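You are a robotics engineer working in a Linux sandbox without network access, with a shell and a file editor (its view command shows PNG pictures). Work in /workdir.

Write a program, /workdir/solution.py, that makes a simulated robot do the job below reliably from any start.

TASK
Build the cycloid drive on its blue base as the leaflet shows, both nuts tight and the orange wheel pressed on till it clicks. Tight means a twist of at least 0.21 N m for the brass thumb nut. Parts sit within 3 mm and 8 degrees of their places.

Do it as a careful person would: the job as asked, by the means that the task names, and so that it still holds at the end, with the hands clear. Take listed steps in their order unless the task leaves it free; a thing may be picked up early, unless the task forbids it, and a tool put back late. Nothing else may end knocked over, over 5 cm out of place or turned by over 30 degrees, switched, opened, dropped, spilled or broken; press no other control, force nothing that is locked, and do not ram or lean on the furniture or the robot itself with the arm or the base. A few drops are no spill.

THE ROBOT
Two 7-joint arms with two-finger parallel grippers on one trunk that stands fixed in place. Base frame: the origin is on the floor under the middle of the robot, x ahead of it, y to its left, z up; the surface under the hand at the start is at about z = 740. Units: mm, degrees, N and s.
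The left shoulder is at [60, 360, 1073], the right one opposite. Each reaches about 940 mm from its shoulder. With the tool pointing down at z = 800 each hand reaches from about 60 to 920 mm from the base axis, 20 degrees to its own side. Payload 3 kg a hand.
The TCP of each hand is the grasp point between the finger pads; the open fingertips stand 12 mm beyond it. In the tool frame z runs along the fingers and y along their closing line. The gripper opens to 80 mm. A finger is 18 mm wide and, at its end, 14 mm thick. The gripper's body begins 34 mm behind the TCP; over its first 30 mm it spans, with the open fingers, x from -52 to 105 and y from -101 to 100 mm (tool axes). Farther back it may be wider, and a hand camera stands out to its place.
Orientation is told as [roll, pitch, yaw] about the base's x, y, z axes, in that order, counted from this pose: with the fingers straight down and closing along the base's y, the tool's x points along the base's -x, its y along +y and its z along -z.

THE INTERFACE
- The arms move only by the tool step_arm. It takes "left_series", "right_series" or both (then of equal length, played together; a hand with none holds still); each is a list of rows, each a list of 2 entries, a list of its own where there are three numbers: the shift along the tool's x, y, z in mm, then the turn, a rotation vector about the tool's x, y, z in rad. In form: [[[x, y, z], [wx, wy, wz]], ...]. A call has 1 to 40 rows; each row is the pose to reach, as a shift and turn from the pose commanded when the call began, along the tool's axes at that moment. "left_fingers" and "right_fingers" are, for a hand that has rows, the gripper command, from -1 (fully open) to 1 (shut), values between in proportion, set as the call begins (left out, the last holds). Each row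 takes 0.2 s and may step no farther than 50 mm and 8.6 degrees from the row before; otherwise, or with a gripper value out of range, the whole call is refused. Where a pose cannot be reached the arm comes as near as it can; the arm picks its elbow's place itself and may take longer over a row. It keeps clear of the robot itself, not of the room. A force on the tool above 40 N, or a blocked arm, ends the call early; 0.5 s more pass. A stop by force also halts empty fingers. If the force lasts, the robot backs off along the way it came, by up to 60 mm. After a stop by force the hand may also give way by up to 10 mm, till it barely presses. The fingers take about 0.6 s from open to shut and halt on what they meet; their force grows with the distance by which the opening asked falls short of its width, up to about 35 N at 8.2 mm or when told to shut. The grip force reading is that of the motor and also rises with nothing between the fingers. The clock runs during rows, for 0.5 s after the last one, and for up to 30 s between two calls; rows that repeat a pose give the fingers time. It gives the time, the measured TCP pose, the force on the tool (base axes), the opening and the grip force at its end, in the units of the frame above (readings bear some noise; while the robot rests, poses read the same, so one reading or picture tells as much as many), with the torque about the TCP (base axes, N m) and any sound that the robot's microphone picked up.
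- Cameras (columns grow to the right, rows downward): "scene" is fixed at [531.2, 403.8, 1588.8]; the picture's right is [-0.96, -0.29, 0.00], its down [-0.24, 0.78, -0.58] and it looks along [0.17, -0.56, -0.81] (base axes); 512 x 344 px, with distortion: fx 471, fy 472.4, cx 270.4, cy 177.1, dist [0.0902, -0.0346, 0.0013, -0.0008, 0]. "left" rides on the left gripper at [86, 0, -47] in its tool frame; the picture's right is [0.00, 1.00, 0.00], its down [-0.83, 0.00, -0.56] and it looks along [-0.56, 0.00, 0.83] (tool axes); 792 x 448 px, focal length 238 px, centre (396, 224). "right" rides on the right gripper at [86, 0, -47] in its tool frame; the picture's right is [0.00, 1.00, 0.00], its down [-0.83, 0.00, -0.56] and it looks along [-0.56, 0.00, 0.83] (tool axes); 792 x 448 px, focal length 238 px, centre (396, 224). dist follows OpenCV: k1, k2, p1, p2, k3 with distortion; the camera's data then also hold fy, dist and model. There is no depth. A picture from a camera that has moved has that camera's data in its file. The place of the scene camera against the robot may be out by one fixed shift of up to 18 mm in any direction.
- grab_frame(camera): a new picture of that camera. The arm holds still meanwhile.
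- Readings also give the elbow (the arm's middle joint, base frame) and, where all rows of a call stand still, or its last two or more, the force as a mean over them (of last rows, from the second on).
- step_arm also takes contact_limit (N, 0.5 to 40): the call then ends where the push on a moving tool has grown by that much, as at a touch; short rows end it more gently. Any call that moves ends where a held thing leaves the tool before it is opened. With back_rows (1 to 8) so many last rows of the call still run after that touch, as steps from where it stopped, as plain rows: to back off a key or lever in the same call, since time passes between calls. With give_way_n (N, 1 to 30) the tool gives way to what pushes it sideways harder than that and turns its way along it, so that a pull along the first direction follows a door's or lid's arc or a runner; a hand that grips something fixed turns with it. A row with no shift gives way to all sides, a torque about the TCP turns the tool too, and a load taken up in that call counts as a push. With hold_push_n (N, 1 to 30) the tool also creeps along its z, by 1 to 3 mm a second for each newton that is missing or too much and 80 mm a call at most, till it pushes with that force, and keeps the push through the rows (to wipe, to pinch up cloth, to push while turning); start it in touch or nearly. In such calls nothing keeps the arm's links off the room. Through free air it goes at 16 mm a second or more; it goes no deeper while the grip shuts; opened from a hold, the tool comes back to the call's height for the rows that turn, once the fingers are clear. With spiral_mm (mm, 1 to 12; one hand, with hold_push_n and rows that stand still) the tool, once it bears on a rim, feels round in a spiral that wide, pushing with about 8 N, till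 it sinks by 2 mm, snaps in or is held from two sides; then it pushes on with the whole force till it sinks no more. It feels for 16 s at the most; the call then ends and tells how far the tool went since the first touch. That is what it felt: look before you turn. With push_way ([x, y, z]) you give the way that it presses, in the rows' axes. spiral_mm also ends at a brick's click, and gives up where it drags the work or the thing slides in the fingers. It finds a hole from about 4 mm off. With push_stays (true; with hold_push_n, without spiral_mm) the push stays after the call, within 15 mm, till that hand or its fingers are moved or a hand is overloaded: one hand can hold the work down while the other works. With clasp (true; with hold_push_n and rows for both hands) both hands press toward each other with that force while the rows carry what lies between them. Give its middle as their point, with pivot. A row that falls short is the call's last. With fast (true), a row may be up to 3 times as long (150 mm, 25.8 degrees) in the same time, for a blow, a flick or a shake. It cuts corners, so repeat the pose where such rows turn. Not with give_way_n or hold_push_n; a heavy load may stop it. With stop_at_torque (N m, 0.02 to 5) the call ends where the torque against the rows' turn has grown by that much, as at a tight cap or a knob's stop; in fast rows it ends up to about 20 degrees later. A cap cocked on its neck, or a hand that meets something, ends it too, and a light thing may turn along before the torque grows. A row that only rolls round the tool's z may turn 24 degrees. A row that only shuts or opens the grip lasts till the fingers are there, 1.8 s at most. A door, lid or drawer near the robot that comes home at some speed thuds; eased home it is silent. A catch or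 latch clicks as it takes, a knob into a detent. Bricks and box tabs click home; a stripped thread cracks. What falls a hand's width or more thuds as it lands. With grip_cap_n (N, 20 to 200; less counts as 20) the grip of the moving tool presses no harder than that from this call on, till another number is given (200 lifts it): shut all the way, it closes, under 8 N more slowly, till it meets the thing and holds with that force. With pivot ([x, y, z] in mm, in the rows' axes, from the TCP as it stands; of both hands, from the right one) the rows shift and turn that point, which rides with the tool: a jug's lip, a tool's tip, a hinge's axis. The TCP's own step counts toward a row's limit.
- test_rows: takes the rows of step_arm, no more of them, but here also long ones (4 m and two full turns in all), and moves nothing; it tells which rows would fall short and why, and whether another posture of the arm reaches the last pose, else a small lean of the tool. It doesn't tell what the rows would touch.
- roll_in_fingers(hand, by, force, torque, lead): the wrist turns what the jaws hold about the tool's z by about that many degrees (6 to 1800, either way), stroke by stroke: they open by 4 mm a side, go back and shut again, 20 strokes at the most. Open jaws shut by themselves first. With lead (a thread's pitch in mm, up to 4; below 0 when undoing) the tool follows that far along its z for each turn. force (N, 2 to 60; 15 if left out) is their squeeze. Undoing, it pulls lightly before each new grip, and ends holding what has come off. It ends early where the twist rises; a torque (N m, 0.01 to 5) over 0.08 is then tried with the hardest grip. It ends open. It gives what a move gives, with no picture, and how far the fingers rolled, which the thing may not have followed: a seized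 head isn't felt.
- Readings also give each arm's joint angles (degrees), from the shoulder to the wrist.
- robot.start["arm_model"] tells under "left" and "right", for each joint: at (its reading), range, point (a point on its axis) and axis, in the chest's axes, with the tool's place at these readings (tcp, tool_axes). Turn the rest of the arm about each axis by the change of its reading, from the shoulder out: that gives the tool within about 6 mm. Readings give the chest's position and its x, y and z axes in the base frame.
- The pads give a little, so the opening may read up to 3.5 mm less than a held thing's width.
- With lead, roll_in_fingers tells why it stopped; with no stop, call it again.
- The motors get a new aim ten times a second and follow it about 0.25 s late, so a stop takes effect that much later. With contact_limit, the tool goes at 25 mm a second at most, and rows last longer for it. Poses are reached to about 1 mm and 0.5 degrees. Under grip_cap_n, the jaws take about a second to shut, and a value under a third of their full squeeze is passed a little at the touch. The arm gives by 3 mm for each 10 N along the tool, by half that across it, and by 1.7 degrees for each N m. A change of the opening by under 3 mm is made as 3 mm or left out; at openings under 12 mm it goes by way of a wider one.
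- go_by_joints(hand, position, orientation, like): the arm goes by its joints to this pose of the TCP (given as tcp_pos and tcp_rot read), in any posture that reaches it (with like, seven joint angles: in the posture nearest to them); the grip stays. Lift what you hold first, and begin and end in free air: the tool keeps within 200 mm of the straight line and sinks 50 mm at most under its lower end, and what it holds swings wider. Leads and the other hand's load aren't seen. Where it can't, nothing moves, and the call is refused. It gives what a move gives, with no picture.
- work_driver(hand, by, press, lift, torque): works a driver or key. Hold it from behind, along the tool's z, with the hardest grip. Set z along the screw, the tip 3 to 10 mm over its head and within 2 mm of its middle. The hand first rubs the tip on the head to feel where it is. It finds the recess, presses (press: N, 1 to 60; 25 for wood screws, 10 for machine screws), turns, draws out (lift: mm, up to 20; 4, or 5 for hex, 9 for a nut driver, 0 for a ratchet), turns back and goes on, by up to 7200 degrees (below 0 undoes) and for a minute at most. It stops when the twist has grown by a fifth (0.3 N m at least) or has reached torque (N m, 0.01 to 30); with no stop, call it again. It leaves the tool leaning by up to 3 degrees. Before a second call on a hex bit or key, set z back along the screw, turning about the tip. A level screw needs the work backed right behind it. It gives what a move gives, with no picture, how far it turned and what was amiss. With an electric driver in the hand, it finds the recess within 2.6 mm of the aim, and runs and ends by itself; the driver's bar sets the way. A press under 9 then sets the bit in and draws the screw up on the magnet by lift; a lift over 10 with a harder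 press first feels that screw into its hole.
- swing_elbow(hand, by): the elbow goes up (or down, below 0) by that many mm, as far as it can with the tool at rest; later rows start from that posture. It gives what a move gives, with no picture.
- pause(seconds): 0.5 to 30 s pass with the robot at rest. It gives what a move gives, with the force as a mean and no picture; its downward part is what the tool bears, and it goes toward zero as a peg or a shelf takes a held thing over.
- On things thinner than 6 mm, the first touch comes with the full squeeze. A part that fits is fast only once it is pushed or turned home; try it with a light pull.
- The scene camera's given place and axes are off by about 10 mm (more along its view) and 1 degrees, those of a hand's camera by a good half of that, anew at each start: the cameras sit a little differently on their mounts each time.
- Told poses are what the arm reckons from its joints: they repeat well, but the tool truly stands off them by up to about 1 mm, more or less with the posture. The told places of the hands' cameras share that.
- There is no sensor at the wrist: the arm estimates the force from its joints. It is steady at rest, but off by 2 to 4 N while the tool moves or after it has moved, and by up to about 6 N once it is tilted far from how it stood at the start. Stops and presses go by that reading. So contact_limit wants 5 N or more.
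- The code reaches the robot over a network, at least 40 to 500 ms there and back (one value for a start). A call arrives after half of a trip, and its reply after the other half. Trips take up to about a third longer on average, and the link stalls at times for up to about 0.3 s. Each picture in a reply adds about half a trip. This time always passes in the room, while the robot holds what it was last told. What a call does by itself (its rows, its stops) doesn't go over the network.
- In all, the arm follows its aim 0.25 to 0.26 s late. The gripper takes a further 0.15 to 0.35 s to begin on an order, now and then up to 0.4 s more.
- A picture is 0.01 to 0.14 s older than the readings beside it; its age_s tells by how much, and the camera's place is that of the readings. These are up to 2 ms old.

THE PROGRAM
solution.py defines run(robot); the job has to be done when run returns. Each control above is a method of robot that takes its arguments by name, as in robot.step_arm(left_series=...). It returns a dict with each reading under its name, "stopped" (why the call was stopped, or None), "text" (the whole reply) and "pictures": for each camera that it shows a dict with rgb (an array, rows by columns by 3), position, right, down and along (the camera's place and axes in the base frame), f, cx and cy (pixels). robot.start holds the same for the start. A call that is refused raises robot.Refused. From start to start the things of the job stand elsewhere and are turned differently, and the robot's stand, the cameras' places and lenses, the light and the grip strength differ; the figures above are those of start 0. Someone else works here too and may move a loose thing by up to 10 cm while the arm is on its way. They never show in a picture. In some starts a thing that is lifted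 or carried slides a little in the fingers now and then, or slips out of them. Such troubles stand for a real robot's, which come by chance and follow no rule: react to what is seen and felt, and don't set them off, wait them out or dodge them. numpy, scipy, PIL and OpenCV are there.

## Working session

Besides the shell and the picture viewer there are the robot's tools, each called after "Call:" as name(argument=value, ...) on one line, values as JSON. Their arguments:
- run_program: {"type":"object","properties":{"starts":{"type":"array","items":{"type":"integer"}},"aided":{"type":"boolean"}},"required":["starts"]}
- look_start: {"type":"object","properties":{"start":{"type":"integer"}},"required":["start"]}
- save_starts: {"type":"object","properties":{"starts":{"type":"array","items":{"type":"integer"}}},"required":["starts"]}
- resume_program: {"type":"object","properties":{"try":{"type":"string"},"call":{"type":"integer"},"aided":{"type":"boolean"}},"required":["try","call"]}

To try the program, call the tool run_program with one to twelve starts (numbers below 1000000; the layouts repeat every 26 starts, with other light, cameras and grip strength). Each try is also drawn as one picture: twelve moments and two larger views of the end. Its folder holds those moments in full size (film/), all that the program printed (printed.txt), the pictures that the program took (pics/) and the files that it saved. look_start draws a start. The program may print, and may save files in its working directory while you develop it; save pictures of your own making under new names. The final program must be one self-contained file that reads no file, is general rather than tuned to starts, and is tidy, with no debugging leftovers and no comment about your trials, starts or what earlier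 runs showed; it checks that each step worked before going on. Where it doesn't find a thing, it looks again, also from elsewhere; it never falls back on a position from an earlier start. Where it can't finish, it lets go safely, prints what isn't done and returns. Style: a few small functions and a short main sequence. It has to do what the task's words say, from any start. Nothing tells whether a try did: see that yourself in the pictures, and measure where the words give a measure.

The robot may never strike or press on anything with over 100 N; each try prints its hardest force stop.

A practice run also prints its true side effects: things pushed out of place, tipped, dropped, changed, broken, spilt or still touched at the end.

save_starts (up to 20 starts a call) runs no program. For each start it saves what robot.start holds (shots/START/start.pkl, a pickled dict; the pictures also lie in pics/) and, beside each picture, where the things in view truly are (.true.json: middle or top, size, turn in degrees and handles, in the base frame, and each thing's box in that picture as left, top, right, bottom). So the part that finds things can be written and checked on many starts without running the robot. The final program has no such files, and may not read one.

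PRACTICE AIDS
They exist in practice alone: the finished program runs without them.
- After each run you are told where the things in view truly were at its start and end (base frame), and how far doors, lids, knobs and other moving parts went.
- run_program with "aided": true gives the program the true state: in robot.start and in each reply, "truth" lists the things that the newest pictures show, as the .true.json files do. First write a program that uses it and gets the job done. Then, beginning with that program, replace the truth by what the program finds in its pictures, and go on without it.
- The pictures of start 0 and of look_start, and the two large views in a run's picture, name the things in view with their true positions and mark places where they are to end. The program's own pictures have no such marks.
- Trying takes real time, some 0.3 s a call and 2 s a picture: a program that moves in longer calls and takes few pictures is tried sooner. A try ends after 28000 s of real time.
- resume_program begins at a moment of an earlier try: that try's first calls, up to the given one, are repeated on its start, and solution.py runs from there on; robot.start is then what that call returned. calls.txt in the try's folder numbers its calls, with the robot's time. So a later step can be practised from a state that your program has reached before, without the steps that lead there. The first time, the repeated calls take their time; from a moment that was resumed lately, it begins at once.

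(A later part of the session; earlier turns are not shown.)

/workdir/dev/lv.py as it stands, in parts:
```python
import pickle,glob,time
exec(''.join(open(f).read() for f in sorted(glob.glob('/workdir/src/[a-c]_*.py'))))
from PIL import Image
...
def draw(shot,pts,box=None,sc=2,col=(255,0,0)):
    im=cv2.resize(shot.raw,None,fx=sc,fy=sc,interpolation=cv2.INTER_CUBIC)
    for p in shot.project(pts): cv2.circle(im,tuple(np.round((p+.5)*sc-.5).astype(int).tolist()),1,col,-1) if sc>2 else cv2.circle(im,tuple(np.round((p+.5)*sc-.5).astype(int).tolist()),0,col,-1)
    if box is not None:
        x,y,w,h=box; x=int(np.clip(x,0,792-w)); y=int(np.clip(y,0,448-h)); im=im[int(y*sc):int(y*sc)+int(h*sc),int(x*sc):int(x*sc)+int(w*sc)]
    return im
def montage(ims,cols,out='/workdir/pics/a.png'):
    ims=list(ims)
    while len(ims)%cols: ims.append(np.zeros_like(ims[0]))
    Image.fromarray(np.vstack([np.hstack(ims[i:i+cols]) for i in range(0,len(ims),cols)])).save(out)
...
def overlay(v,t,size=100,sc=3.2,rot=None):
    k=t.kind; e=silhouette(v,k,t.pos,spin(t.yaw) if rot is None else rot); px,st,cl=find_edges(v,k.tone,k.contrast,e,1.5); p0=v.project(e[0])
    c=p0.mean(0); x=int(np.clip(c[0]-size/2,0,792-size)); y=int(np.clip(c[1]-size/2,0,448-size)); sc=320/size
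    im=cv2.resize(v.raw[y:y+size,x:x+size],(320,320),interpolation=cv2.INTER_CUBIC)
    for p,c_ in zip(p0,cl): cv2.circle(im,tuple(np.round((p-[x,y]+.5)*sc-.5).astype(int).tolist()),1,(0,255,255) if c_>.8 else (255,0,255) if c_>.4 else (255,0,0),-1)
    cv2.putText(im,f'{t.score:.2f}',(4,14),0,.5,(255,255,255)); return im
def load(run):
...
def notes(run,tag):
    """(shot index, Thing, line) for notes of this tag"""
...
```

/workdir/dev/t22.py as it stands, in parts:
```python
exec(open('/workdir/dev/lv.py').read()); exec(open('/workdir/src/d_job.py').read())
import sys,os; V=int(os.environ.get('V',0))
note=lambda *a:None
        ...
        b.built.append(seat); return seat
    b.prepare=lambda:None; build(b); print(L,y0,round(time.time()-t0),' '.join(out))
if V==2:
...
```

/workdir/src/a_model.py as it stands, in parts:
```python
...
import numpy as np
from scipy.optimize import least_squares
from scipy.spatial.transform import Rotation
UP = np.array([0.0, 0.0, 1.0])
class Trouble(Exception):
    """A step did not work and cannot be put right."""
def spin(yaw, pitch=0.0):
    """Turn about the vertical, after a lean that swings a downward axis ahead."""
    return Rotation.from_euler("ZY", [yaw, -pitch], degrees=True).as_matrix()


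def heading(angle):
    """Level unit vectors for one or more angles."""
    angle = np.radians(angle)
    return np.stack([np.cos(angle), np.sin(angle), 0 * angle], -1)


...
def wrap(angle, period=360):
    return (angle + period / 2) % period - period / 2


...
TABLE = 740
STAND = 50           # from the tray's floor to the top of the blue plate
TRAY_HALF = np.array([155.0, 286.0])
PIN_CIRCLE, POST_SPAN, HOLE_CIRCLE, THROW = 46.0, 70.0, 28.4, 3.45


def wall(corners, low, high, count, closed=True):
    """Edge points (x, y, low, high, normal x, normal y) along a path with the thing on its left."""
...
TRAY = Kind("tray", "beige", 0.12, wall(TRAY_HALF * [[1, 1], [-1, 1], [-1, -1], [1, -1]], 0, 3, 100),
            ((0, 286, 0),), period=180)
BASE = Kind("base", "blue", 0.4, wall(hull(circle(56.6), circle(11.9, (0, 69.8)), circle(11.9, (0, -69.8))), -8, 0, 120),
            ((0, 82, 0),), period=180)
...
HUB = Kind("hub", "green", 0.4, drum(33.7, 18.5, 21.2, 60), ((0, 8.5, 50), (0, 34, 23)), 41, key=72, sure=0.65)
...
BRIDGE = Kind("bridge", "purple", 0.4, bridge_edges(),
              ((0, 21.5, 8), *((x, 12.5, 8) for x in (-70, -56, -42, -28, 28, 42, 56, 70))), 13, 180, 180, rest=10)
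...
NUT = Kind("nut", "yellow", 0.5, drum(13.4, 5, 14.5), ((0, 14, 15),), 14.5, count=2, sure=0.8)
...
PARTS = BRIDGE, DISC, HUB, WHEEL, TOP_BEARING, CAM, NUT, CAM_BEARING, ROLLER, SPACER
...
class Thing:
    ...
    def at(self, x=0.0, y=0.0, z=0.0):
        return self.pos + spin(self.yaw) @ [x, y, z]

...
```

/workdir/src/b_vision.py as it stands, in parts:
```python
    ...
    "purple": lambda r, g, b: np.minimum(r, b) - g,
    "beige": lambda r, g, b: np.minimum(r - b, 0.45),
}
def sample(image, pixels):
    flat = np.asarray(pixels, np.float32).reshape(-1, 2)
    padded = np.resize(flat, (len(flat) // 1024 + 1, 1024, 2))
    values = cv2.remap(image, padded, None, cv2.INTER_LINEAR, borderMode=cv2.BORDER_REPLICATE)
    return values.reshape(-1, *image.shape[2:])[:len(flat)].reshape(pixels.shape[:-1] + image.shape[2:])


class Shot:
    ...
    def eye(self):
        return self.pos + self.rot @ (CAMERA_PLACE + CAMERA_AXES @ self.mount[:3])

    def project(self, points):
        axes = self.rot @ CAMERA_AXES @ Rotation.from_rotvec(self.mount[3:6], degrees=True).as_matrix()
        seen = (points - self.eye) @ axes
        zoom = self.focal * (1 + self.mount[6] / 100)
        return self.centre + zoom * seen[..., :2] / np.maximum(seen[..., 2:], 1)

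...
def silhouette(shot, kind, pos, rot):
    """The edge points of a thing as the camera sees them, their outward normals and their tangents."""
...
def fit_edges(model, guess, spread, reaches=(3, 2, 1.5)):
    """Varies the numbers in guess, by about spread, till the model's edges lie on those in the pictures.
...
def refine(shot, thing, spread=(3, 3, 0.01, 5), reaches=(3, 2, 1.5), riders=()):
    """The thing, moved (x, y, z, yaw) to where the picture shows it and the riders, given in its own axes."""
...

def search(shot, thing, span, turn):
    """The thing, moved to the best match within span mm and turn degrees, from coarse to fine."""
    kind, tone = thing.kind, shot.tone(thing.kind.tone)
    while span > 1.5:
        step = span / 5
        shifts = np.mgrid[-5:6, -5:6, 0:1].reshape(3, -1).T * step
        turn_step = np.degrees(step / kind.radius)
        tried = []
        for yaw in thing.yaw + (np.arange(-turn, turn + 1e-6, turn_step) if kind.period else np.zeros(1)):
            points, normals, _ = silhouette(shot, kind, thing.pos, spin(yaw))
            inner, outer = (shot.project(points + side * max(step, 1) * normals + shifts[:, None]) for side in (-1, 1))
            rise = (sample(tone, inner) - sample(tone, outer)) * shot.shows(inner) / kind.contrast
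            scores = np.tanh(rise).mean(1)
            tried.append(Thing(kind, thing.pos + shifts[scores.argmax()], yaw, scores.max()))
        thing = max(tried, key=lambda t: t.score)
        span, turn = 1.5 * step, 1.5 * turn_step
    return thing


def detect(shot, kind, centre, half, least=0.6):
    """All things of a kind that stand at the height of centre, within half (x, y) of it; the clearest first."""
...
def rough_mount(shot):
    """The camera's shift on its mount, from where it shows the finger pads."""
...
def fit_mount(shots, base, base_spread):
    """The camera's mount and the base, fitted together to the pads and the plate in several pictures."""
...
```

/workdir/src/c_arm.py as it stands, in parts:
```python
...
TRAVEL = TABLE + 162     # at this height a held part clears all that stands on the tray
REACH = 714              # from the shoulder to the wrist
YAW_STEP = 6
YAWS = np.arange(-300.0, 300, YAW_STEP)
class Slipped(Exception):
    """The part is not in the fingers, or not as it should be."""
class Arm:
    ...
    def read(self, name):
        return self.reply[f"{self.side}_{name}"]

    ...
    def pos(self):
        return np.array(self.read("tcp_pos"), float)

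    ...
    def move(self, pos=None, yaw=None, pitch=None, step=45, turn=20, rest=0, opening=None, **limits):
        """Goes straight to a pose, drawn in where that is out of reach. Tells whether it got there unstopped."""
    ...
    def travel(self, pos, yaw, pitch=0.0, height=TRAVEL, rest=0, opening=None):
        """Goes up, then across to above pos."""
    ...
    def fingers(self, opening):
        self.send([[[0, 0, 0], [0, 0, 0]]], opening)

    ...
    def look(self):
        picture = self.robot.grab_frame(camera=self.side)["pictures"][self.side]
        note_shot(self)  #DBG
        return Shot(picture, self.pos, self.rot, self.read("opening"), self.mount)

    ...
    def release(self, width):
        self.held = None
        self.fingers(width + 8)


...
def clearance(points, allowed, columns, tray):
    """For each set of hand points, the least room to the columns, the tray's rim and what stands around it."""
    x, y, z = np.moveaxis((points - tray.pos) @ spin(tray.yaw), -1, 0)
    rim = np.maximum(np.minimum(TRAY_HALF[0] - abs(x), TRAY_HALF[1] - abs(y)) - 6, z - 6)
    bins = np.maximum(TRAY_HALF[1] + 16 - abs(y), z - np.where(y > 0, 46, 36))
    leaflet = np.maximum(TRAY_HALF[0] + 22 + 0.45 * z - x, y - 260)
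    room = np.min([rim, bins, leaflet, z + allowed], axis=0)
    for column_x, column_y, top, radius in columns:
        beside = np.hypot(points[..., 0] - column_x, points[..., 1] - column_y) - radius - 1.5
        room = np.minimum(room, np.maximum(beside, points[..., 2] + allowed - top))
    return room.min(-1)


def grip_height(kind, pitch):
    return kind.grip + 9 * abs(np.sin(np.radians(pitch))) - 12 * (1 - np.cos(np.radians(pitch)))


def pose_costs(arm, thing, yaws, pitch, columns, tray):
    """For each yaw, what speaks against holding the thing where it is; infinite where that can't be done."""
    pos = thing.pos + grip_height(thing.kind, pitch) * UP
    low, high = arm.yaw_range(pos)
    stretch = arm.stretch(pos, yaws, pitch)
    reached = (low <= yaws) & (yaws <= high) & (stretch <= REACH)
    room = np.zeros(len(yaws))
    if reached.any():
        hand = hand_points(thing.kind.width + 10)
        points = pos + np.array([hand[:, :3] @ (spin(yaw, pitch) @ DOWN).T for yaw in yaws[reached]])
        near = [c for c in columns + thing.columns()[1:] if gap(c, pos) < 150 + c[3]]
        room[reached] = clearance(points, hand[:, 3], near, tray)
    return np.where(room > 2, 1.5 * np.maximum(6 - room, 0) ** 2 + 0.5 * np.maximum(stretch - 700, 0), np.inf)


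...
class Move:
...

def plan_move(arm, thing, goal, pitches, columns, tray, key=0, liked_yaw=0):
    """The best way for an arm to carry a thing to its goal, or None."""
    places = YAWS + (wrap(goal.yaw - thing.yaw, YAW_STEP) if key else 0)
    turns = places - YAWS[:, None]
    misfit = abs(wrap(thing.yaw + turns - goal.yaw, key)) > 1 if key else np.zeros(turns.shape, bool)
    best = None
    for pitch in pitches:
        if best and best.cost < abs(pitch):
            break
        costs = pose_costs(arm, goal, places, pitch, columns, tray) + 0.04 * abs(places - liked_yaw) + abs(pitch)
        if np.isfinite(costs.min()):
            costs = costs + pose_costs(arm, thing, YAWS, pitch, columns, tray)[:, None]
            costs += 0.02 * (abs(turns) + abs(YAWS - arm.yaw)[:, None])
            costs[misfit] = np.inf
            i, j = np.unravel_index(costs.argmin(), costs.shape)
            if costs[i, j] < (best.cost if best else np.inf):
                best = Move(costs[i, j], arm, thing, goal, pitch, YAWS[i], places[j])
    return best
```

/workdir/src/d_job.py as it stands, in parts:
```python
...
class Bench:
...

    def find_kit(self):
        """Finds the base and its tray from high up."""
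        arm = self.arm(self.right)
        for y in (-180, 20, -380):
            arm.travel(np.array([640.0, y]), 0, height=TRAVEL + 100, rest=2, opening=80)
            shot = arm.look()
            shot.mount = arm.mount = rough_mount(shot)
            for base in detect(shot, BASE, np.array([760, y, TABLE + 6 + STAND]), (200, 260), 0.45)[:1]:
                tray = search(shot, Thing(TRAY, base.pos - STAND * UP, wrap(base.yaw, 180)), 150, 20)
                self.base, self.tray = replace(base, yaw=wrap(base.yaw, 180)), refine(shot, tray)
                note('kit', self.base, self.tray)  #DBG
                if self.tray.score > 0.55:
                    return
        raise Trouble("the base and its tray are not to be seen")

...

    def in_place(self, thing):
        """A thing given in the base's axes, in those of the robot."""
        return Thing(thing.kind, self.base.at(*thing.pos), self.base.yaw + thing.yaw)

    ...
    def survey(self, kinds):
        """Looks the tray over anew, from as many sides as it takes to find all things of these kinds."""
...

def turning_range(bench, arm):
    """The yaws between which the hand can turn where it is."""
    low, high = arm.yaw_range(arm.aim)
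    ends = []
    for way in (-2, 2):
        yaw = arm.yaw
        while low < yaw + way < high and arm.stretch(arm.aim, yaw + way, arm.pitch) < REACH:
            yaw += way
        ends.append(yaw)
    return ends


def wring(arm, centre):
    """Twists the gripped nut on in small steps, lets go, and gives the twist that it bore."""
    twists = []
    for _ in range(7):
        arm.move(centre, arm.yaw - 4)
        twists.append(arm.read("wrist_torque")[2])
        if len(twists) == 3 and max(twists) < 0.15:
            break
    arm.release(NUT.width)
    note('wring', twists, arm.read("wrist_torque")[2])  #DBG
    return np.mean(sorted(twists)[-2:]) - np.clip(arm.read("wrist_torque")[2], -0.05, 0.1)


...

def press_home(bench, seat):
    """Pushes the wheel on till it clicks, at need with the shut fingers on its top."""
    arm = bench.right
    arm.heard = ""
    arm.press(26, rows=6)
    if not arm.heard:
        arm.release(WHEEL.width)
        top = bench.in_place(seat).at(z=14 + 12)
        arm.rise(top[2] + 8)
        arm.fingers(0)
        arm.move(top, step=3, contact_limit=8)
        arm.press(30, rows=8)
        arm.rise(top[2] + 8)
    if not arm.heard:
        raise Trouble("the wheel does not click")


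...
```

Call:
resume_program(try="017_start21", call=341, aided=true)

```text
start 21: the program ran to its end; ended at 769 s after 156 calls; force stops 0; side effects: none; picture: runs/019_start21/film.png
truly, at the start (base frame, mm): ring roller middle [845.0, 115.0, 755.0], turned -90.0 degrees; ring roller middle [845.0, 63.0, 755.0], turned -90.0 degrees; ring roller middle [845.0, 11.0, 755.0], turned -90.0 degrees; ring roller middle [793.0, 115.0, 755.0], turned -90.0 degrees; ring roller middle [793.0, 63.0, 755.0], turned -90.0 degrees; ring roller middle [793.0, 11.0, 755.0], turned -90.0 degrees; bridge spacer middle [735.0, 115.0, 759.0], turned -90.0 degrees; bridge spacer middle [735.0, 63.0, 759.0], turned -90.0 degrees; eccentric cam middle [735.0, 11.0, 755.0], turned -90.0 degrees; cam bearing middle [635.0, 110.0, 754.0], turned 180.0 degrees; lobed disc middle [818.0, -326.0, 755.0], turned -75.0 degrees; output hub middle [717.0, -325.0, 771.0], turned -90.0 degrees; bearing bridge middle [640.0, -125.0, 760.0], turned -90.0 degrees; top bearing middle [635.0, -260.0, 751.0], turned 180.0 degrees; brass thumb nut middle [630.0, 50.0, 753.0], turned 180.0 degrees; brass thumb nut middle [670.0, 0.0, 753.0], turned 180.0 degrees
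truly, at the end (base frame, mm): ring roller middle [744.0, -128.0, 805.0], turned -49.0 degrees; ring roller middle [767.0, -168.0, 805.0], turned 150.0 degrees; ring roller middle [812.0, -168.0, 805.0], turned -48.0 degrees; ring roller middle [767.0, -89.0, 805.0], turned -88.0 degrees; ring roller middle [813.0, -89.0, 805.0], turned 72.0 degrees; ring roller middle [835.0, -129.0, 805.0], turned -141.0 degrees; bridge spacer middle [789.0, -199.0, 809.0], turned -56.0 degrees; bridge spacer middle [790.0, -58.0, 809.0], turned 11.0 degrees; eccentric cam middle [793.0, -129.0, 805.0], turned -89.0 degrees; cam bearing middle [793.0, -128.0, 804.0], turned 114.0 degrees; lobed disc middle [790.0, -128.0, 805.0], turned -91.0 degrees; output hub middle [790.0, -129.0, 823.0], turned -90.0 degrees; bearing bridge middle [790.0, -129.0, 825.0], turned -91.0 degrees; top bearing middle [790.0, -129.0, 829.0], turned -179.0 degrees; brass thumb nut middle [789.0, -198.0, 837.0], turned -80.0 degrees; brass thumb nut middle [671.0, 0.0, 753.0], turned 180.0 degrees
```

```bash
cd /workdir && grep "^# " runs/019_start21/log.txt | cut -c1-140
```

```text
# start 214.20 [7.0] [-89.0]
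# P 0 free -0.02 -0.07 -0.09 0.02 [-50.0] [-89.0]
# P 1 free -0.02 -0.02 -0.03 0.01 [-106.0] [-89.0]
# P 2 free -0.04 -0.03 0.00 -0.03 [-162.0] [-89.0]
# P 3 free 0.07 0.18 0.22 -0.04 [142.0] [-89.0]
# P 4 stop 48 -0.02 0.15 0.15 0.00 [85.0] [-89.0]
# P 5 free -0.06 0.00 0.01 -0.01 [29.0] [-89.0]
# P 6 free 0.03 0.10 0.12 -0.02 [-27.0] [-89.0]
# P 7 stop 25 -0.03 0.21 0.02 0.19 [-71.0] [-89.0]
# P 8 stop 16 0.12 0.18 0.05 0.13 [-72.0] [-89.0]
# P 9 stop 38 0.17 0.14 0.06 0.08 [-73.0] [-89.0]
# P 10 stop 7 0.01 0.07 0.04 0.03 [-73.0] [-89.0]
# P 11 stop 3 0.09 0.36 0.09 0.27 [-74.0] [-89.0]
# P 12 free 0.22 0.31 -0.02 0.33 [-75.0] [-89.0]
# P 13 stop 1 0.05 0.24 0.10 0.14 [-75.0] [-89.0]
# P 14 free 0.19 0.23 0.06 0.17 [-76.0] [-90.0]
# P 15 stop 8 0.00 0.10 0.01 0.09 [-76.0] [-90.0]
# L 0.30 stop 4 [-76.0] [-90.0]
# L 0.35 stop 6 [-76.0] [-90.0]
# L 0.40 stop 8 [-76.0] [-90.0]
# L 0.45 free [-77.0] [-90.0]
# L 0.50 free [-77.0] [-90.0]
# F [-78.0] [-90.0]
# F [-79.0] [-90.0]
# F [-79.0] [-90.0]
# F [-80.0] [-91.0]
```

```bash
cd /workdir && cat > dev/t30.py <<'EOF'
exec(open('/workdir/dev/lv.py').read())
ims=[]
for run,p,y0 in (('017_start9',(715,-422),-175),('017_start13',(726,-514),-275),('017_start14',(717,-417),-175)):
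    L=load(run); b=notes(run,'base')[0][1].pos; off=b-[790,y0,796]
    for i in [i for i,d in enumerate(L.S) if d['tag']=='survey'][:7]:
        v=L[i]; t=refine(v,Thing(HUB,np.r_[p,746]+off))
        print(run,i,round(t.score,2),[(t.pos,round(t.score,2)) for t in detect(v,HUB,np.array([735,y0,746])+off,TRAY_HALF+20,.5)])
        if t.score>.3 and len(ims)<8 and i in(5,7,8): ims.append(overlay(v,t,220))
montage(ims,4)
EOF
python dev/t30.py
```

```text
017_start9 5 0.9 [(array([ 714.18, -421.76,  745.51]), np.float32(0.88))]
017_start9 6 0.0 []
017_start9 40 0.9 [(array([ 714.27, -421.96,  745.51]), np.float32(0.9))]
017_start9 41 0.0 []
017_start9 42 0.9 [(array([ 714.53, -421.33,  745.51]), np.float32(0.9))]
017_start9 43 0.0 []
017_start13 5 0.87 [(array([ 726.69, -513.69,  746.38]), np.float32(0.87))]
017_start13 6 0.0 []
017_start13 7 0.8 [(array([ 726.36, -511.95,  746.38]), np.float32(0.81))]
017_start13 8 0.0 []
017_start13 9 0.37 []
017_start13 10 0.85 [(array([ 726.74, -513.22,  746.38]), np.float32(0.84))]
017_start13 11 0.0 []
017_start14 5 0.89 [(array([ 716.91, -416.09,  745.61]), np.float32(0.89))]
017_start14 6 0.0 []
017_start14 7 0.79 [(array([ 716.36, -414.55,  745.61]), np.float32(0.79))]
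017_start14 8 0.0 []
017_start14 9 0.38 []
017_start14 10 0.9 [(array([ 716.81, -417.4 ,  745.61]), np.float32(0.88))]
017_start14 11 0.0 []
```

View /workdir/pics/a.png

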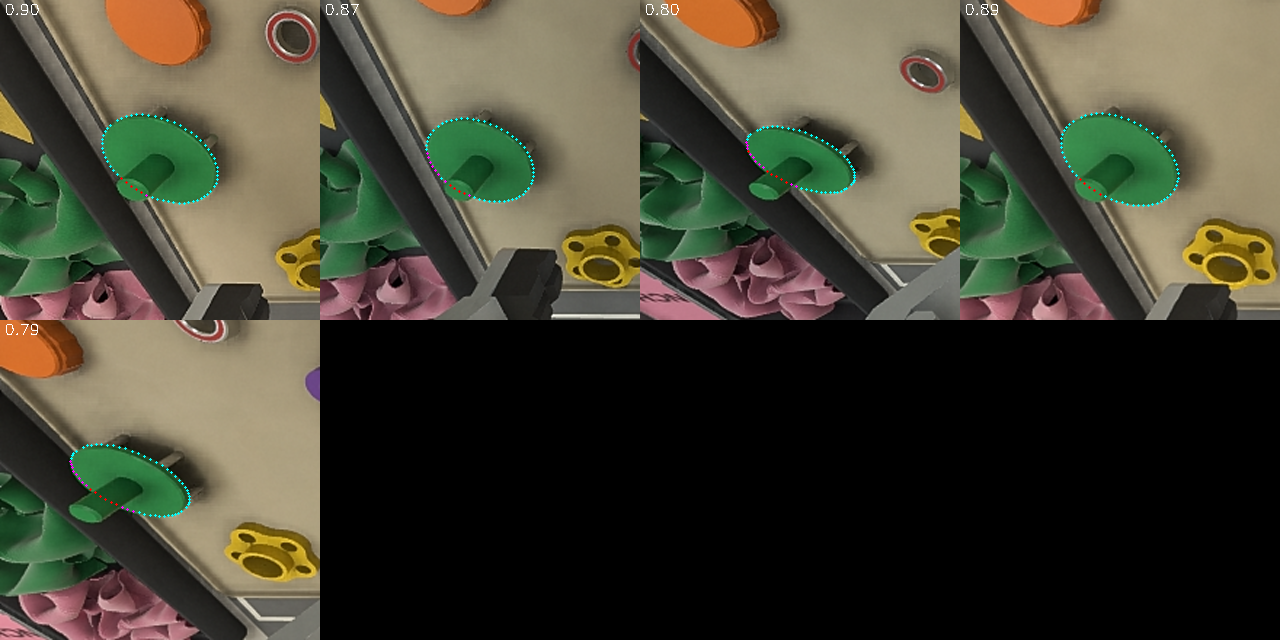

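```bash
cd /workdir && for r in 9 13 14; do echo == $r; grep -A16 "MOUNT hub" runs/017_start$r/log.txt | grep "^#" | cut -c1-120; grep "^# kit" runs/017_start$r/log.txt; done; grep -B0 -m30 "^# new" runs/017_start14/log.txt | cut -c1-70 | head -20
```

```text
== 9
# MOUNT hub [0. 0. 2.]
# plan None
# new <bridge [ 639.76 -175.61  755.56] -90.0 s0.96>
# new <hub [ 714.25 -421.94  745.56] 0.0 s0.90>
# new <wheel [ 629.56 -394.31  745.56] 0.0 s0.97>
# new <top bearing [ 638.47 -324.24  745.56] 0.0 s1.00>
# new <nut [669.35 -51.16 745.56] 0.0 s0.99>
# new <nut [629.68  -1.37 745.56] 0.0 s0.95>
# new <spacer [734.93  12.32 745.56] 0.0 s1.00>
# new <spacer [734.87  64.16 745.56] 0.0 s1.00>
# plan None
# kit <base [ 787.65 -175.96  796.  ] 0.6 s0.93> <tray [ 733.99 -100.62  746.  ] 0.3 s0.67>
== 13
# MOUNT hub [0. 0. 2.]
# plan None
# new <bridge [ 640.76 -275.35  756.46] -89.8 s0.85>
# new <hub [ 726.74 -513.85  746.46] 0.0 s0.87>
# new <top bearing [ 653.79 -394.79  746.46] 0.0 s1.00>
# new <nut [ 670.33 -150.81  746.46] 0.0 s1.00>
# new <nut [ 630.52 -101.28  746.46] 0.0 s0.96>
# new <spacer [735.76 -86.33 746.46] 0.0 s1.00>
# new <spacer [735.66 -34.58 746.46] 0.0 s1.00>
# plan None
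# new <bridge [ 640.82 -275.23  756.46] -89.9 s0.85>
# kit <base [ 784.1  -273.73  796.  ] -0.4 s0.94> <tray [ 731.34 -210.64  746.  ] -0.5 s0.69>
== 14
# MOUNT hub [0. 0. 2.]
# plan None
# new <bridge [ 639.91 -175.27  755.86] -89.7 s0.92>
# new <hub [ 717.37 -416.21  745.86] 0.0 s0.90>
# new <top bearing [ 600.59 -307.27  745.86] 0.0 s1.00>
# new <nut [669.03 -50.42 745.86] 0.0 s0.99>
# new <nut [629.02  -0.88 745.86] 0.0 s0.96>
# new <spacer [733.76  65.22 745.86] 0.0 s1.00>
# new <spacer [733.86  13.57 745.86] 0.0 s1.00>
# plan None
# new <bridge [ 640.21 -174.54  755.86] -89.9 s0.92>
# kit <base [ 790.52 -174.67  796.  ] -0.2 s0.93> <tray [736.19 -93.04 746.  ] -0.0 s0.68>
# new <bridge [ 639.87 -174.8   755.86] -89.9 s0.92>
# new <lobed disc [ 820.   -374.22  745.86] -21.2 s0.92>
# new <hub [ 716.75 -415.88  745.86] 0.0 s0.89>
# new <top bearing [ 600.42 -306.7   745.86] 0.0 s1.00>
# new <cam [734.68 -38.01 745.86] 0.0 s0.99>
# new <nut [669.26 -49.83 745.86] 0.0 s0.99>
# new <nut [629.29  -0.02 745.86] 0.0 s0.96>
# new <roller [792.8  -37.78 745.86] 0.0 s1.00>
# new <roller [845.6   67.76 745.86] 0.0 s1.00>
# new <roller [845.37 -37.26 745.86] 0.0 s1.00>
# new <roller [792.67  14.62 745.86] 0.0 s1.00>
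# new <roller [792.77  67.15 745.86] 0.0 s0.99>
# new <roller [845.37  15.2  745.86] 0.0 s0.97>
--
# new <cam bearing [634.55  60.28 745.86] 0.0 s1.00>
# new <spacer [733.79  65.37 745.86] 0.0 s1.00>
# new <spacer [733.8   13.67 745.86] 0.0 s1.00>
--
# new <roller [774.86   9.58 745.86] 0.0 s1.00>
--
```

```bash
cd /workdir && cat > dev/t31.py <<'EOF'
exec(open('/workdir/dev/lv.py').read())
ims=[]
for f in sorted(glob.glob('runs/01[67]*/log.txt')):
    run=f.split('/')[1]; L=load(run); l=[l for l in open(f) if l.startswith('# kit')]; m=re.findall(r'\[([^\]]*)\] (\S+) s(\S+)>',l[-1]); v=L[len(l)-1]; v.mount=L.S[len(l)]['mount']
    b=np.array(m[0][0].split(),float); t=np.array(m[1][0].split(),float); y0=round(b[1]/25)*25
    g=refine(v,search(v,Thing(TRAY,np.array([b[0]-55,b[1],746])),10,2))
    print(run,len(l),t[:2]-[735,y0],m[1][1:],'| good',g.pos[:2]-[735,y0],round(g.yaw,1),round(g.score,2))
    if run in('017_start9','017_start13'): ims.append(draw(v,np.vstack([silhouette(v,TRAY,t,np.eye(3))[0]]),sc=1))
montage(ims,2)
EOF
python dev/t31.py
```

```text
016_start0 1 [0.54 3.27] ('0.4', '0.89') | good [0.54 3.2 ] 0.3 0.89
016_start1 1 [ 0.35 -1.71] ('-0.2', '0.86') | good [ 0.36 -1.72] -0.2 0.86
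016_start12 1 [0.16 1.31] ('-0.1', '0.74') | good [0.16 1.3 ] -0.1 0.73
016_start3 1 [-1.37 -4.08] ('0.2', '0.69') | good [-1.38 -4.1 ] 0.2 0.71
016_start4 1 [-1.17 77.76] ('-0.2', '0.62') | good [-1.46  2.08] -0.2 0.79
016_start8 1 [ 2.05 -0.25] ('-0.0', '0.82') | good [ 2.05 -0.25] -0.0 0.82
017_start11 1 [-2.2   0.69] ('-0.2', '0.88') | good [-2.2   0.93] -0.2 0.9
017_start13 1 [-3.66 64.36] ('-0.5', '0.69') | good [-4.22  1.25] -0.5 0.79
017_start14 1 [ 1.19 81.96] ('-0.0', '0.68') | good [1.21 2.75] -0.0 0.84
017_start15 1 [2.33 2.43] ('-0.1', '0.60') | good [2.33 2.43] -0.1 0.6
017_start16 1 [-0.38 -0.21] ('-0.5', '0.84') | good [-0.38 -0.22] -0.5 0.84
017_start18 1 [-3.87  0.81] ('0.4', '0.82') | good [-3.86  0.81] 0.4 0.82
017_start19 1 [ 2.05 -0.72] ('0.2', '0.70') | good [ 2.05 -0.71] 0.2 0.7
017_start2 1 [6.01 0.29] ('-0.8', '0.86') | good [6.01 0.21] -0.8 0.86
017_start20 1 [-2.38 -8.56] ('0.1', '0.84') | good [-2.39 -8.38] 0.1 0.83
017_start21 1 [ 1.63 -3.75] ('-0.3', '0.78') | good [ 1.63 -3.77] -0.3 0.79
017_start7 1 [ 1.26 -7.61] ('-0.4', '0.63') | good [ 1.28 -5.32] -0.4 0.66
017_start9 1 [-1.01 74.38] ('0.3', '0.67') | good [-0.65  0.66] 0.3 0.78
```

View /workdir/pics/a.png

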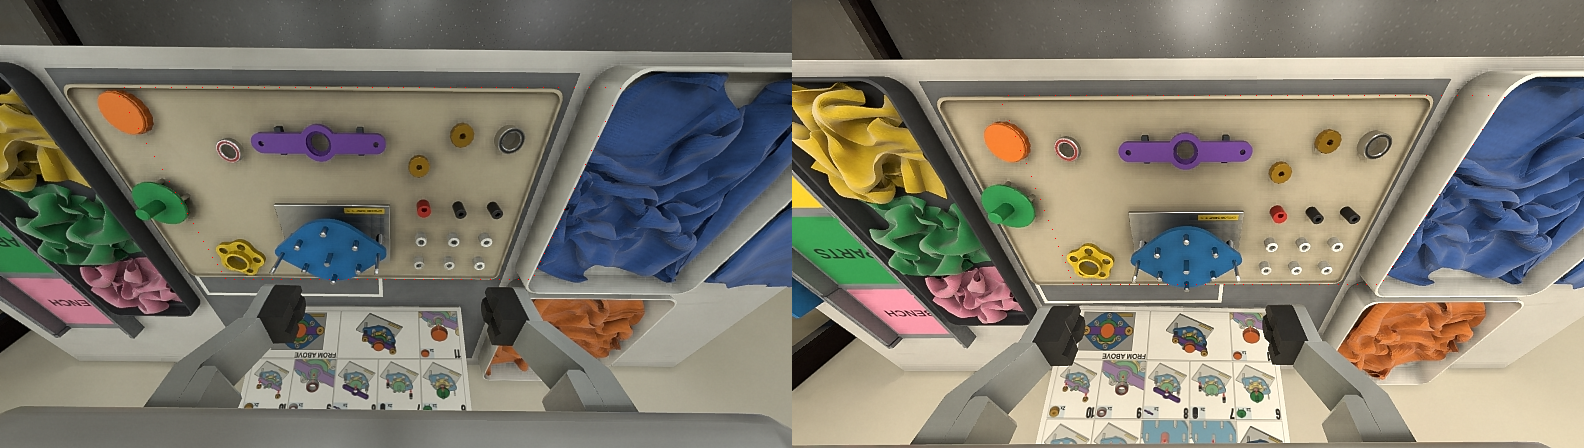

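```bash
cd /workdir && cat >> src/b_vision.py <<'EOF'

def find_tray(shots, base):
    """The tray that the base stands on: sought in the first picture, then fitted to all of them."""
    seeds = [Thing(TRAY, base.at(x, y, -STAND), base.yaw) for x in range(-100, 101, 50) for y in range(-150, 151, 50)]
    tray = max((search(shots[0], seed, 25, 4) for seed in seeds), key=lambda t: t.score)

    def model(x):
        return [(shot, TRAY.tone, TRAY.contrast, silhouette(shot, TRAY, x[:3], spin(x[3]))) for shot in shots]

    x, _ = fit_edges(model, [*tray.pos, tray.yaw], (3, 3, 0.01, 1))
    return Thing(TRAY, x[:3], x[3], tray.score)

EOF
cat > dev/t31.py <<'EOF'
exec(open('/workdir/dev/lv.py').read())
for f in sorted(glob.glob('runs/01[67]*/log.txt')):
    run=f.split('/')[1]; L=load(run); shots=[L[i] for i in range(5)]
    for v in shots: v.mount=L.S[5]['mount']
    b=notes(run,'mount right')[0][1]; y0=round(b.pos[1]/25)*25; t0=time.time(); g=find_tray(shots,b)
    print(run,g.pos[:2]-b.pos[:2]+[55,0],round(g.yaw-b.yaw,1),round(g.score,2),round(time.time()-t0,1))
EOF
python dev/t31.py
```

```text
016_start0 [0.72 0.41] 0.1 0.48 2.3
016_start1 [ 1.04 -0.2 ] 0.1 0.47 2.0
016_start12 [0.42 0.98] 0.1 0.41 1.5
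016_start3 [ 0.17 82.04] 0.1 0.4 1.5
016_start4 [ 0.31 -0.21] 0.1 0.42 1.5
016_start8 [ 0.96 -1.83] 0.0 0.52 1.4
017_start11 [1.09 2.35] 0.1 0.52 1.4
017_start13 [1.43 0.29] 0.0 0.5 1.6
017_start14 [0.67 2.89] 0.2 0.47 1.5
017_start15 [ 0.   -0.01] 0.0 0.45 1.5
017_start16 [0.86 1.51] 0.2 0.51 1.5
017_start18 [ 0.09 -0.09] 0.1 0.38 1.5
017_start19 [1.25 0.62] 0.1 0.48 1.5
017_start2 [ 0.05 82.71] 0.2 0.48 1.5
017_start20 [0.42 0.4 ] 0.2 0.44 2.0
017_start21 [0.24 0.12] 0.1 0.44 1.6
017_start7 [0.39 0.23] 0.1 0.53 1.4
017_start9 [0.88 0.93] 0.1 0.53 1.4
```

```bash
cd /workdir && cat > dev/t32.py <<'EOF'
exec(open('/workdir/dev/lv.py').read())
for f in sorted(glob.glob('runs/01[67]*/log.txt'))[::2]:
    run=f.split('/')[1]; L=load(run); v=L[0]; v.mount=L.S[5]['mount']; b=notes(run,'mount right')[0][1]; T=Thing(TRAY,b.at(-55,0,-50),b.yaw)
    lg=np.log(v.rgb+10); tone=lg[...,0]-lg[...,2]; ds=np.array([-30,-12,-6,-3,0,3,6,12,30])
    def prof(f): return ' '.join(f'{np.median(sample(tone,v.project(np.array([T.at(*f(d,s),3) for s in np.linspace(-.9,.9,20)])))):5.2f}' for d in ds)
    print(run[4:].ljust(8),'-y',prof(lambda d,s:(155*s,-286-d)),'| +y',prof(lambda d,s:(155*s,286+d)),'| -x',prof(lambda d,s:(-155-d,286*s)))
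EOF
python dev/t32.py
```

```text
start0   -y  0.29  0.28  0.36  0.28  0.22  0.11  0.09  0.12  0.10 | +y  0.29  0.30  0.31  0.34  0.30  0.23  0.17  0.12  0.18 | -x  0.30  0.30  0.32  0.28  0.24  0.06  0.06  0.07  0.13
start12  -y  0.26  0.26  0.30  0.32  0.24  0.19  0.11  0.09  0.07 | +y  0.27  0.28  0.30  0.30  0.24  0.17  0.11  0.10  0.16 | -x  0.26  0.27  0.31  0.25  0.18  0.03  0.04  0.04  0.10
start4   -y  0.33  0.33  0.41  0.38  0.29  0.23  0.16  0.18  0.15 | +y  0.33  0.35  0.38  0.42  0.33  0.28  0.21  0.18  0.26 | -x  0.34  0.35  0.41  0.32  0.27  0.12  0.13  0.14  0.18
start11  -y  0.24  0.24  0.31  0.27  0.17  0.08  0.04  0.06  0.05 | +y  0.24  0.25  0.25  0.29  0.23  0.15  0.06  0.07  0.14 | -x  0.24  0.24  0.30  0.23  0.14  0.00  0.01  0.01  0.08
start14  -y  0.29  0.29  0.36  0.28  0.21  0.11  0.10  0.12  0.09 | +y  0.30  0.31  0.32  0.35  0.30  0.22  0.15  0.13  0.19 | -x  0.29  0.30  0.37  0.25  0.16  0.06  0.07  0.08  0.13
start16  -y  0.27  0.28  0.33  0.29  0.22  0.15  0.10  0.09  0.07 | +y  0.27  0.28  0.29  0.33  0.24  0.17  0.07  0.10  0.17 | -x  0.28  0.28  0.34  0.26  0.16  0.03  0.04  0.05  0.11
start19  -y  0.23  0.24  0.30  0.30  0.23  0.17  0.09  0.07  0.05 | +y  0.25  0.25  0.29  0.27  0.18  0.09  0.03  0.08  0.13 | -x  0.24  0.25  0.31  0.23  0.13  0.01  0.01  0.02  0.08
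start20  -y  0.36  0.35  0.42  0.40  0.30  0.28  0.18  0.18  0.16 | +y  0.35  0.37  0.38  0.41  0.36  0.29  0.24  0.19  0.26 | -x  0.37  0.37  0.43  0.33  0.29  0.13  0.13  0.14  0.19
start7   -y  0.41  0.40  0.47  0.38  0.34  0.22  0.19  0.21  0.17 | +y  0.39  0.39  0.44  0.46  0.40  0.33  0.24  0.21  0.31 | -x  0.40  0.40  0.44  0.37  0.34  0.16  0.16  0.16  0.22
```

```bash
cd /workdir && cat > dev/ed.py <<'EOF'
def sub(f,a,b):
    s=open(f).read(); assert s.count(a)==1,(f,a,s.count(a)); open(f,'w').write(s.replace(a,b))
def between(f,a,b,new):
    s=open(f).read(); i=s.index(a); j=s.index(b,i+1) if b else len(s); open(f,'w').write(s[:i]+new+s[j:])
A,B,C,D=('/workdir/src/'+n for n in ('a_model.py','b_vision.py','c_arm.py','d_job.py'))
EOF
python - <<'EOF'
exec(open('dev/ed.py').read())
sub(B,'np.minimum(r - b, 0.45)','np.clip(r - b, 0, 0.5)')
sub(B,'def search(shot, thing, span, turn):','def search(shot, thing, span, turn, finest=1.5):')
sub(B,'while span > 1.5:','while span > finest:')
sub(B,'search(shots[0], seed, 25, 4)','search(shots[0], seed, 30, 4, 10)')
sub(B,'(3, 3, 0.01, 1))\n    return Thing(TRAY','(4, 4, 0.01, 1), (5, 3, 2))\n    return Thing(TRAY')
sub(A,'np.array([155.0, 286.0])','np.array([155.0, 287.0])')
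EOF
python dev/t31.py | awk '{printf "%s | ", $0} NR%2==0 {print ""}'
```

```text
016_start0 [0.79 0.89] 0.1 0.82 0.6 | 016_start1 [ 1.2  -0.89] 0.0 0.87 0.6 | 
016_start12 [0.6  0.63] 0.1 0.84 0.6 | 016_start3 [ 0.52 -0.13] 0.1 0.8 0.6 | 
016_start4 [ 0.5  -0.59] 0.1 0.78 0.6 | 016_start8 [ 0.99 -0.98] 0.0 0.84 0.7 | 
017_start11 [1.08 1.19] 0.1 0.86 0.7 | 017_start13 [ 1.47 -0.9 ] -0.0 0.85 0.7 | 
017_start14 [1.33 0.37] -0.1 0.83 0.7 | 017_start15 [ 1.64 -0.39] -0.4 0.82 0.7 | 
017_start16 [1.28 0.48] 0.0 0.87 0.7 | 017_start18 [ 1.31 -0.67] -0.3 0.78 0.7 | 
017_start19 [ 1.27 -0.76] 0.1 0.87 0.7 | 017_start2 [0.72 0.1 ] 0.1 0.83 0.7 | 
017_start20 [ 0.67 -0.74] 0.0 0.81 0.7 | 017_start21 [ 0.5  -0.78] 0.0 0.82 0.7 | 
017_start7 [ 0.76 -0.8 ] 0.0 0.83 0.7 | 017_start9 [ 0.85 -0.98] 0.1 0.78 0.7 | 
```

```bash
cd /workdir && python - <<'EOF'
exec(open('dev/ed.py').read())
between(D,'    def find_kit(self):','    def in_place(self','''    def find_base(self):
        """Finds the base from high up, and gives the picture that showed it."""
        arm = self.arm(self.right)
        for y in (-180, 20, -380):
            arm.travel(np.array([640.0, y]), 0, height=TRAVEL + 100, rest=2, opening=80)
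            shot = arm.look()
            shot.mount = arm.mount = rough_mount(shot)
            for base in detect(shot, BASE, np.array([760, y, TABLE + 6 + STAND]), (200, 260), 0.5):
                self.base = replace(base, yaw=wrap(base.yaw, 180))
                return shot
        raise Trouble("the base is not to be seen")

    def calibrate(self, arm, views):
        """Finds how the arm's camera sits on the hand, from pictures of the base. Gives these pictures."""
        shots = []
        for pos, yaw in views:
            arm.travel(pos, yaw, rest=3, opening=80)
            shots.append(arm.look())
        first = not self.right.calibrated
        shots[0].mount = rough_mount(shots[0])
        if first:
            self.base = refine(shots[0], search(shots[0], self.base, 12, 3))
        arm.mount, base = fit_mount(shots, self.base, (4, 4, 4, 2) if first else (0.3, 0.3, 0.2, 0.1))
        note('mount', arm.side, arm.mount, base)  #DBG
        if base.score < 0.4:
            raise Trouble(f"the {arm.side} camera does not show the fingers and the base plainly")
        if first:
            self.base = base
        arm.calibrated = True
        return shots

    def prepare(self):
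        overview = self.find_base()
        shots = self.calibrate(self.right, [(self.base.pos - 15 * heading(yaw), yaw) for yaw in (0, -70, 70, 160)])
        overview.mount = self.right.mount
        self.tray = find_tray([overview] + shots, self.base)
        note('kit', self.base, self.tray)  #DBG
        if self.tray.score < 0.5:
            raise Trouble("the tray is not to be seen")
        self.survey(PARTS)
        self.rests = next((replace(t, pos=t.pos - 8 * UP) for t in self.loose if t.kind is BRIDGE), None)

''')
between(D,'def wring(arm','def press_home','''def stroke(arm, centre, start, end, **limits):
    """Grips the nut at one yaw, turns it toward the other and lets go. Gives the turn made and the twist borne."""
    arm.move(centre, start, turn=24)
    arm.fingers(0)
    if arm.read("opening") < NUT.width - 5:
        raise Slipped("the nut is not on its post")
    arm.move(centre, end, **limits)
    twist = arm.read("wrist_torque")[2]
    arm.release(NUT.width)
    note('stroke', start, arm.yaw, twist - arm.read("wrist_torque")[2])  #DBG
    return start - arm.yaw, twist - arm.read("wrist_torque")[2]


def screw_down(bench, seat):
    """Runs the nut down its post, then wrings it till the pads have slipped on it several times."""
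    arm = bench.right
    low, high = turning_range(bench, arm)
    lowest = bench.in_place(seat).pos[2] + grip_height(NUT, arm.pitch) + 0.3
    centre, start, turned, twists = arm.aim - UP, arm.yaw, 0.0, []
    arm.held = None
    while turned < THREAD + 250:
        turn, _ = stroke(arm, centre, start, low, turn=24, stop_at_torque=0.3)
        if turn < start - low - 1 and turned + turn > THREAD - 150:
            break
        start, turned = high, turned + max(turn, 20)
        centre[2] = max(centre[2] - turn / 360, lowest)
    centre[2] = lowest
    for k in range(36):
        start = (low + high) / 2 + 40 - 5 * (k % 6)
        twist = stroke(arm, centre, start, start - 56, turn=7)[1]
        if twists or twist > 0.1:
            twists.append(twist)
        if len(twists) >= 7 and max(twists) > TIGHT + 0.04:
            break
    if max(twists, default=0) < TIGHT:
        raise Trouble("a nut does not come tight")
    print(f"The nut bore a twist of {max(twists):.2f} N m.")


''')
sub(D,'def turning_range(bench, arm)','def turning_range(arm)'); sub(D,'turning_range(bench, arm)','turning_range(arm)')
sub(A,'28.4, 3.45\n','28.4, 3.45\nTHREAD = 2150        # the turn that takes a nut from the tip of its post down to the bridge\nTIGHT = 0.21\n')
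sub(C,'YAW_STEP = 6','YAW_STEP = 4')
sub(C,'''- 6, z - 6)
    bins = np.maximum(TRAY_HALF[1] + 16 - abs(y), z - np.where(y > 0, 46, 36))''','''- 7, z - 7)
    bins = np.maximum(TRAY_HALF[1] + 14 - abs(y), z - np.where(y > 0, 47, 37))''')
sub(C,'''def pose_costs(arm, thing, yaws, pitch, columns, tray):
    """For each yaw, what speaks against holding the thing where it is; infinite where that can't be done."""''','''def pose_costs(arm, thing, yaws, pitch, columns, tray, least=2.0):
    """For each yaw, what speaks against holding the thing where it is; infinite without the least room."""''')
sub(C,'np.where(room > 2, 1.5','np.where(room > least, 1.5')
between(C,'def plan_move(',None,'''def plan_move(arm, thing, goal, pitches, columns, tray, key=0, liked_yaw=0):
    """The best way for an arm to carry a thing to its goal, or None."""
    picks = YAWS - (wrap(goal.yaw - thing.yaw, YAW_STEP) if key else 0)
    turns = YAWS - picks[:, None]
    misfit = abs(wrap(thing.yaw + turns - goal.yaw, key)) > 1 if key else np.zeros(turns.shape, bool)
    best = None
    for pitch in pitches:
        if best and best.cost < abs(pitch):
            break
        costs = pose_costs(arm, goal, YAWS, pitch, columns, tray, least=0.3)
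        if thing.kind is HUB:     # its pins show only once it is lifted, so it may need up to half a key's turn more
            costs = maximum_filter1d(costs, key // YAW_STEP + 1)
        costs += 0.04 * abs(YAWS - liked_yaw) + abs(pitch)
        if np.isfinite(costs.min()):
            costs = costs + pose_costs(arm, thing, picks, pitch, columns, tray)[:, None]
            costs += 0.02 * (abs(turns) + abs(picks - arm.yaw)[:, None])
            costs[misfit] = np.inf
            i, j = np.unravel_index(costs.argmin(), costs.shape)
            if costs[i, j] < (best.cost if best else np.inf):
                best = Move(costs[i, j], arm, thing, goal, pitch, picks[i], YAWS[j])
    return best
''')
sub(A,'from scipy.optimize','from scipy.ndimage import maximum_filter1d\nfrom scipy.optimize')
EOF
sed -i 's/b.prepare=lambda:None; build(b)/b.prepare=lambda:None; T+=[] if any(t.kind is WHEEL for t in T) else [Thing(WHEEL,np.array([635.,y0-230,746.]))]; build(b)/' dev/t22.py
(V=0 python dev/t22.py 7 15 1 9 & V=0 python dev/t22.py 0 8 13 14; wait) | cut -c1-330
```

```text
0 -125.0 3 cam(0|1) cam(0|3) rol(16|19) >l(-4|11) rol(8|12) >l(-32|45) rol(0|3) >l(0|4) rol(0|3) >l(-20|31) rol(0|2) >l(-12|27) rol(0|1) lob(-8|26) hub(0|1) spa(8|13) spa(16|20) bri(0|5) top(0|7) nut(0|2) nut(0|1) whe(0|2)
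8 -275.0 1 cam(0|1) cam(0|2) rol(0|1) rol(0|5) rol(8|12) rol(8|17) rol(16|22) >r(-20|38) rol(0|4) lob(8|24) hub(0|2) spa(0|5) spa(0|3) bri(0|5) top(0|5) nut(0|2) nut(0|0) whe(0|2)
13 -275.0 1 cam(0|1) cam(0|2) rol(0|1) rol(0|5) rol(8|12) rol(8|17) rol(16|22) >r(-20|38) rol(0|4) lob(8|23) hub(0|2) spa(0|5) spa(0|3) bri(0|5) top(0|5) nut(0|2) nut(0|0) whe(0|2)
14 -175.0 2 cam(0|1) cam(0|3) rol(8|10) rol(16|22) >l(-4|10) rol(0|3) >r(-24|33) rol(0|4) >r(-28|45) rol(0|3) >l(-16|41) rol(0|1) lob(-8|20) hub(0|1) spa(0|5) spa(8|13) bri(0|5) top(0|7) nut(0|2) nut(0|0) whe(0|2)
7 -75.0 4 cam(8|9) cam(0|3) >l(-4|12) rol(8|15) >l(0|1) rol(8|20) >l(24|27) rol(0|8) >l(0|1) rol(0|2) >l(-12|29) rol(0|2) >l(8|14) rol(0|1) lob(-8|22) hub(0|1) spa(16|21) >l(0|1) spa(0|3) bri(0|5) top(0|5) nut(0|2) nut(8|10) whe(0|1)
15 -75.0 3 cam(8|9) cam(0|3) >l(-4|12) rol(8|15) >l(0|1) rol(8|20) >l(24|27) rol(0|8) >l(0|1) rol(0|2) >l(-12|29) rol(0|2) >l(8|14) rol(0|1) lob(-8|22) hub(0|1) spa(16|21) >l(0|1) spa(0|3) bri(0|5) top(0|25) nut(0|2) nut(8|10) whe(0|1)
1 -75.0 3 cam(8|9) cam(0|3) >l(-4|12) rol(8|15) >l(0|1) rol(8|20) >l(24|27) rol(0|8) >l(0|1) rol(0|2) >l(-12|29) rol(0|2) >l(8|14) rol(0|1) lob(8|27) hub(0|2) spa(16|21) >l(0|1) spa(0|3) bri(0|5) top(0|5) nut(0|2) nut(8|10) whe(0|1)
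9 -175.0 2 cam(0|1) cam(0|3) rol(8|10) rol(16|22) >l(-4|10) rol(0|3) >r(-24|33) rol(0|4) >r(-28|45) rol(0|3) >l(-16|41) rol(0|1) lob(-8|22) hub(0|1) spa(0|5) spa(8|13) bri(0|5) top(0|5) nut(0|2) nut(0|0) whe(0|2)
```

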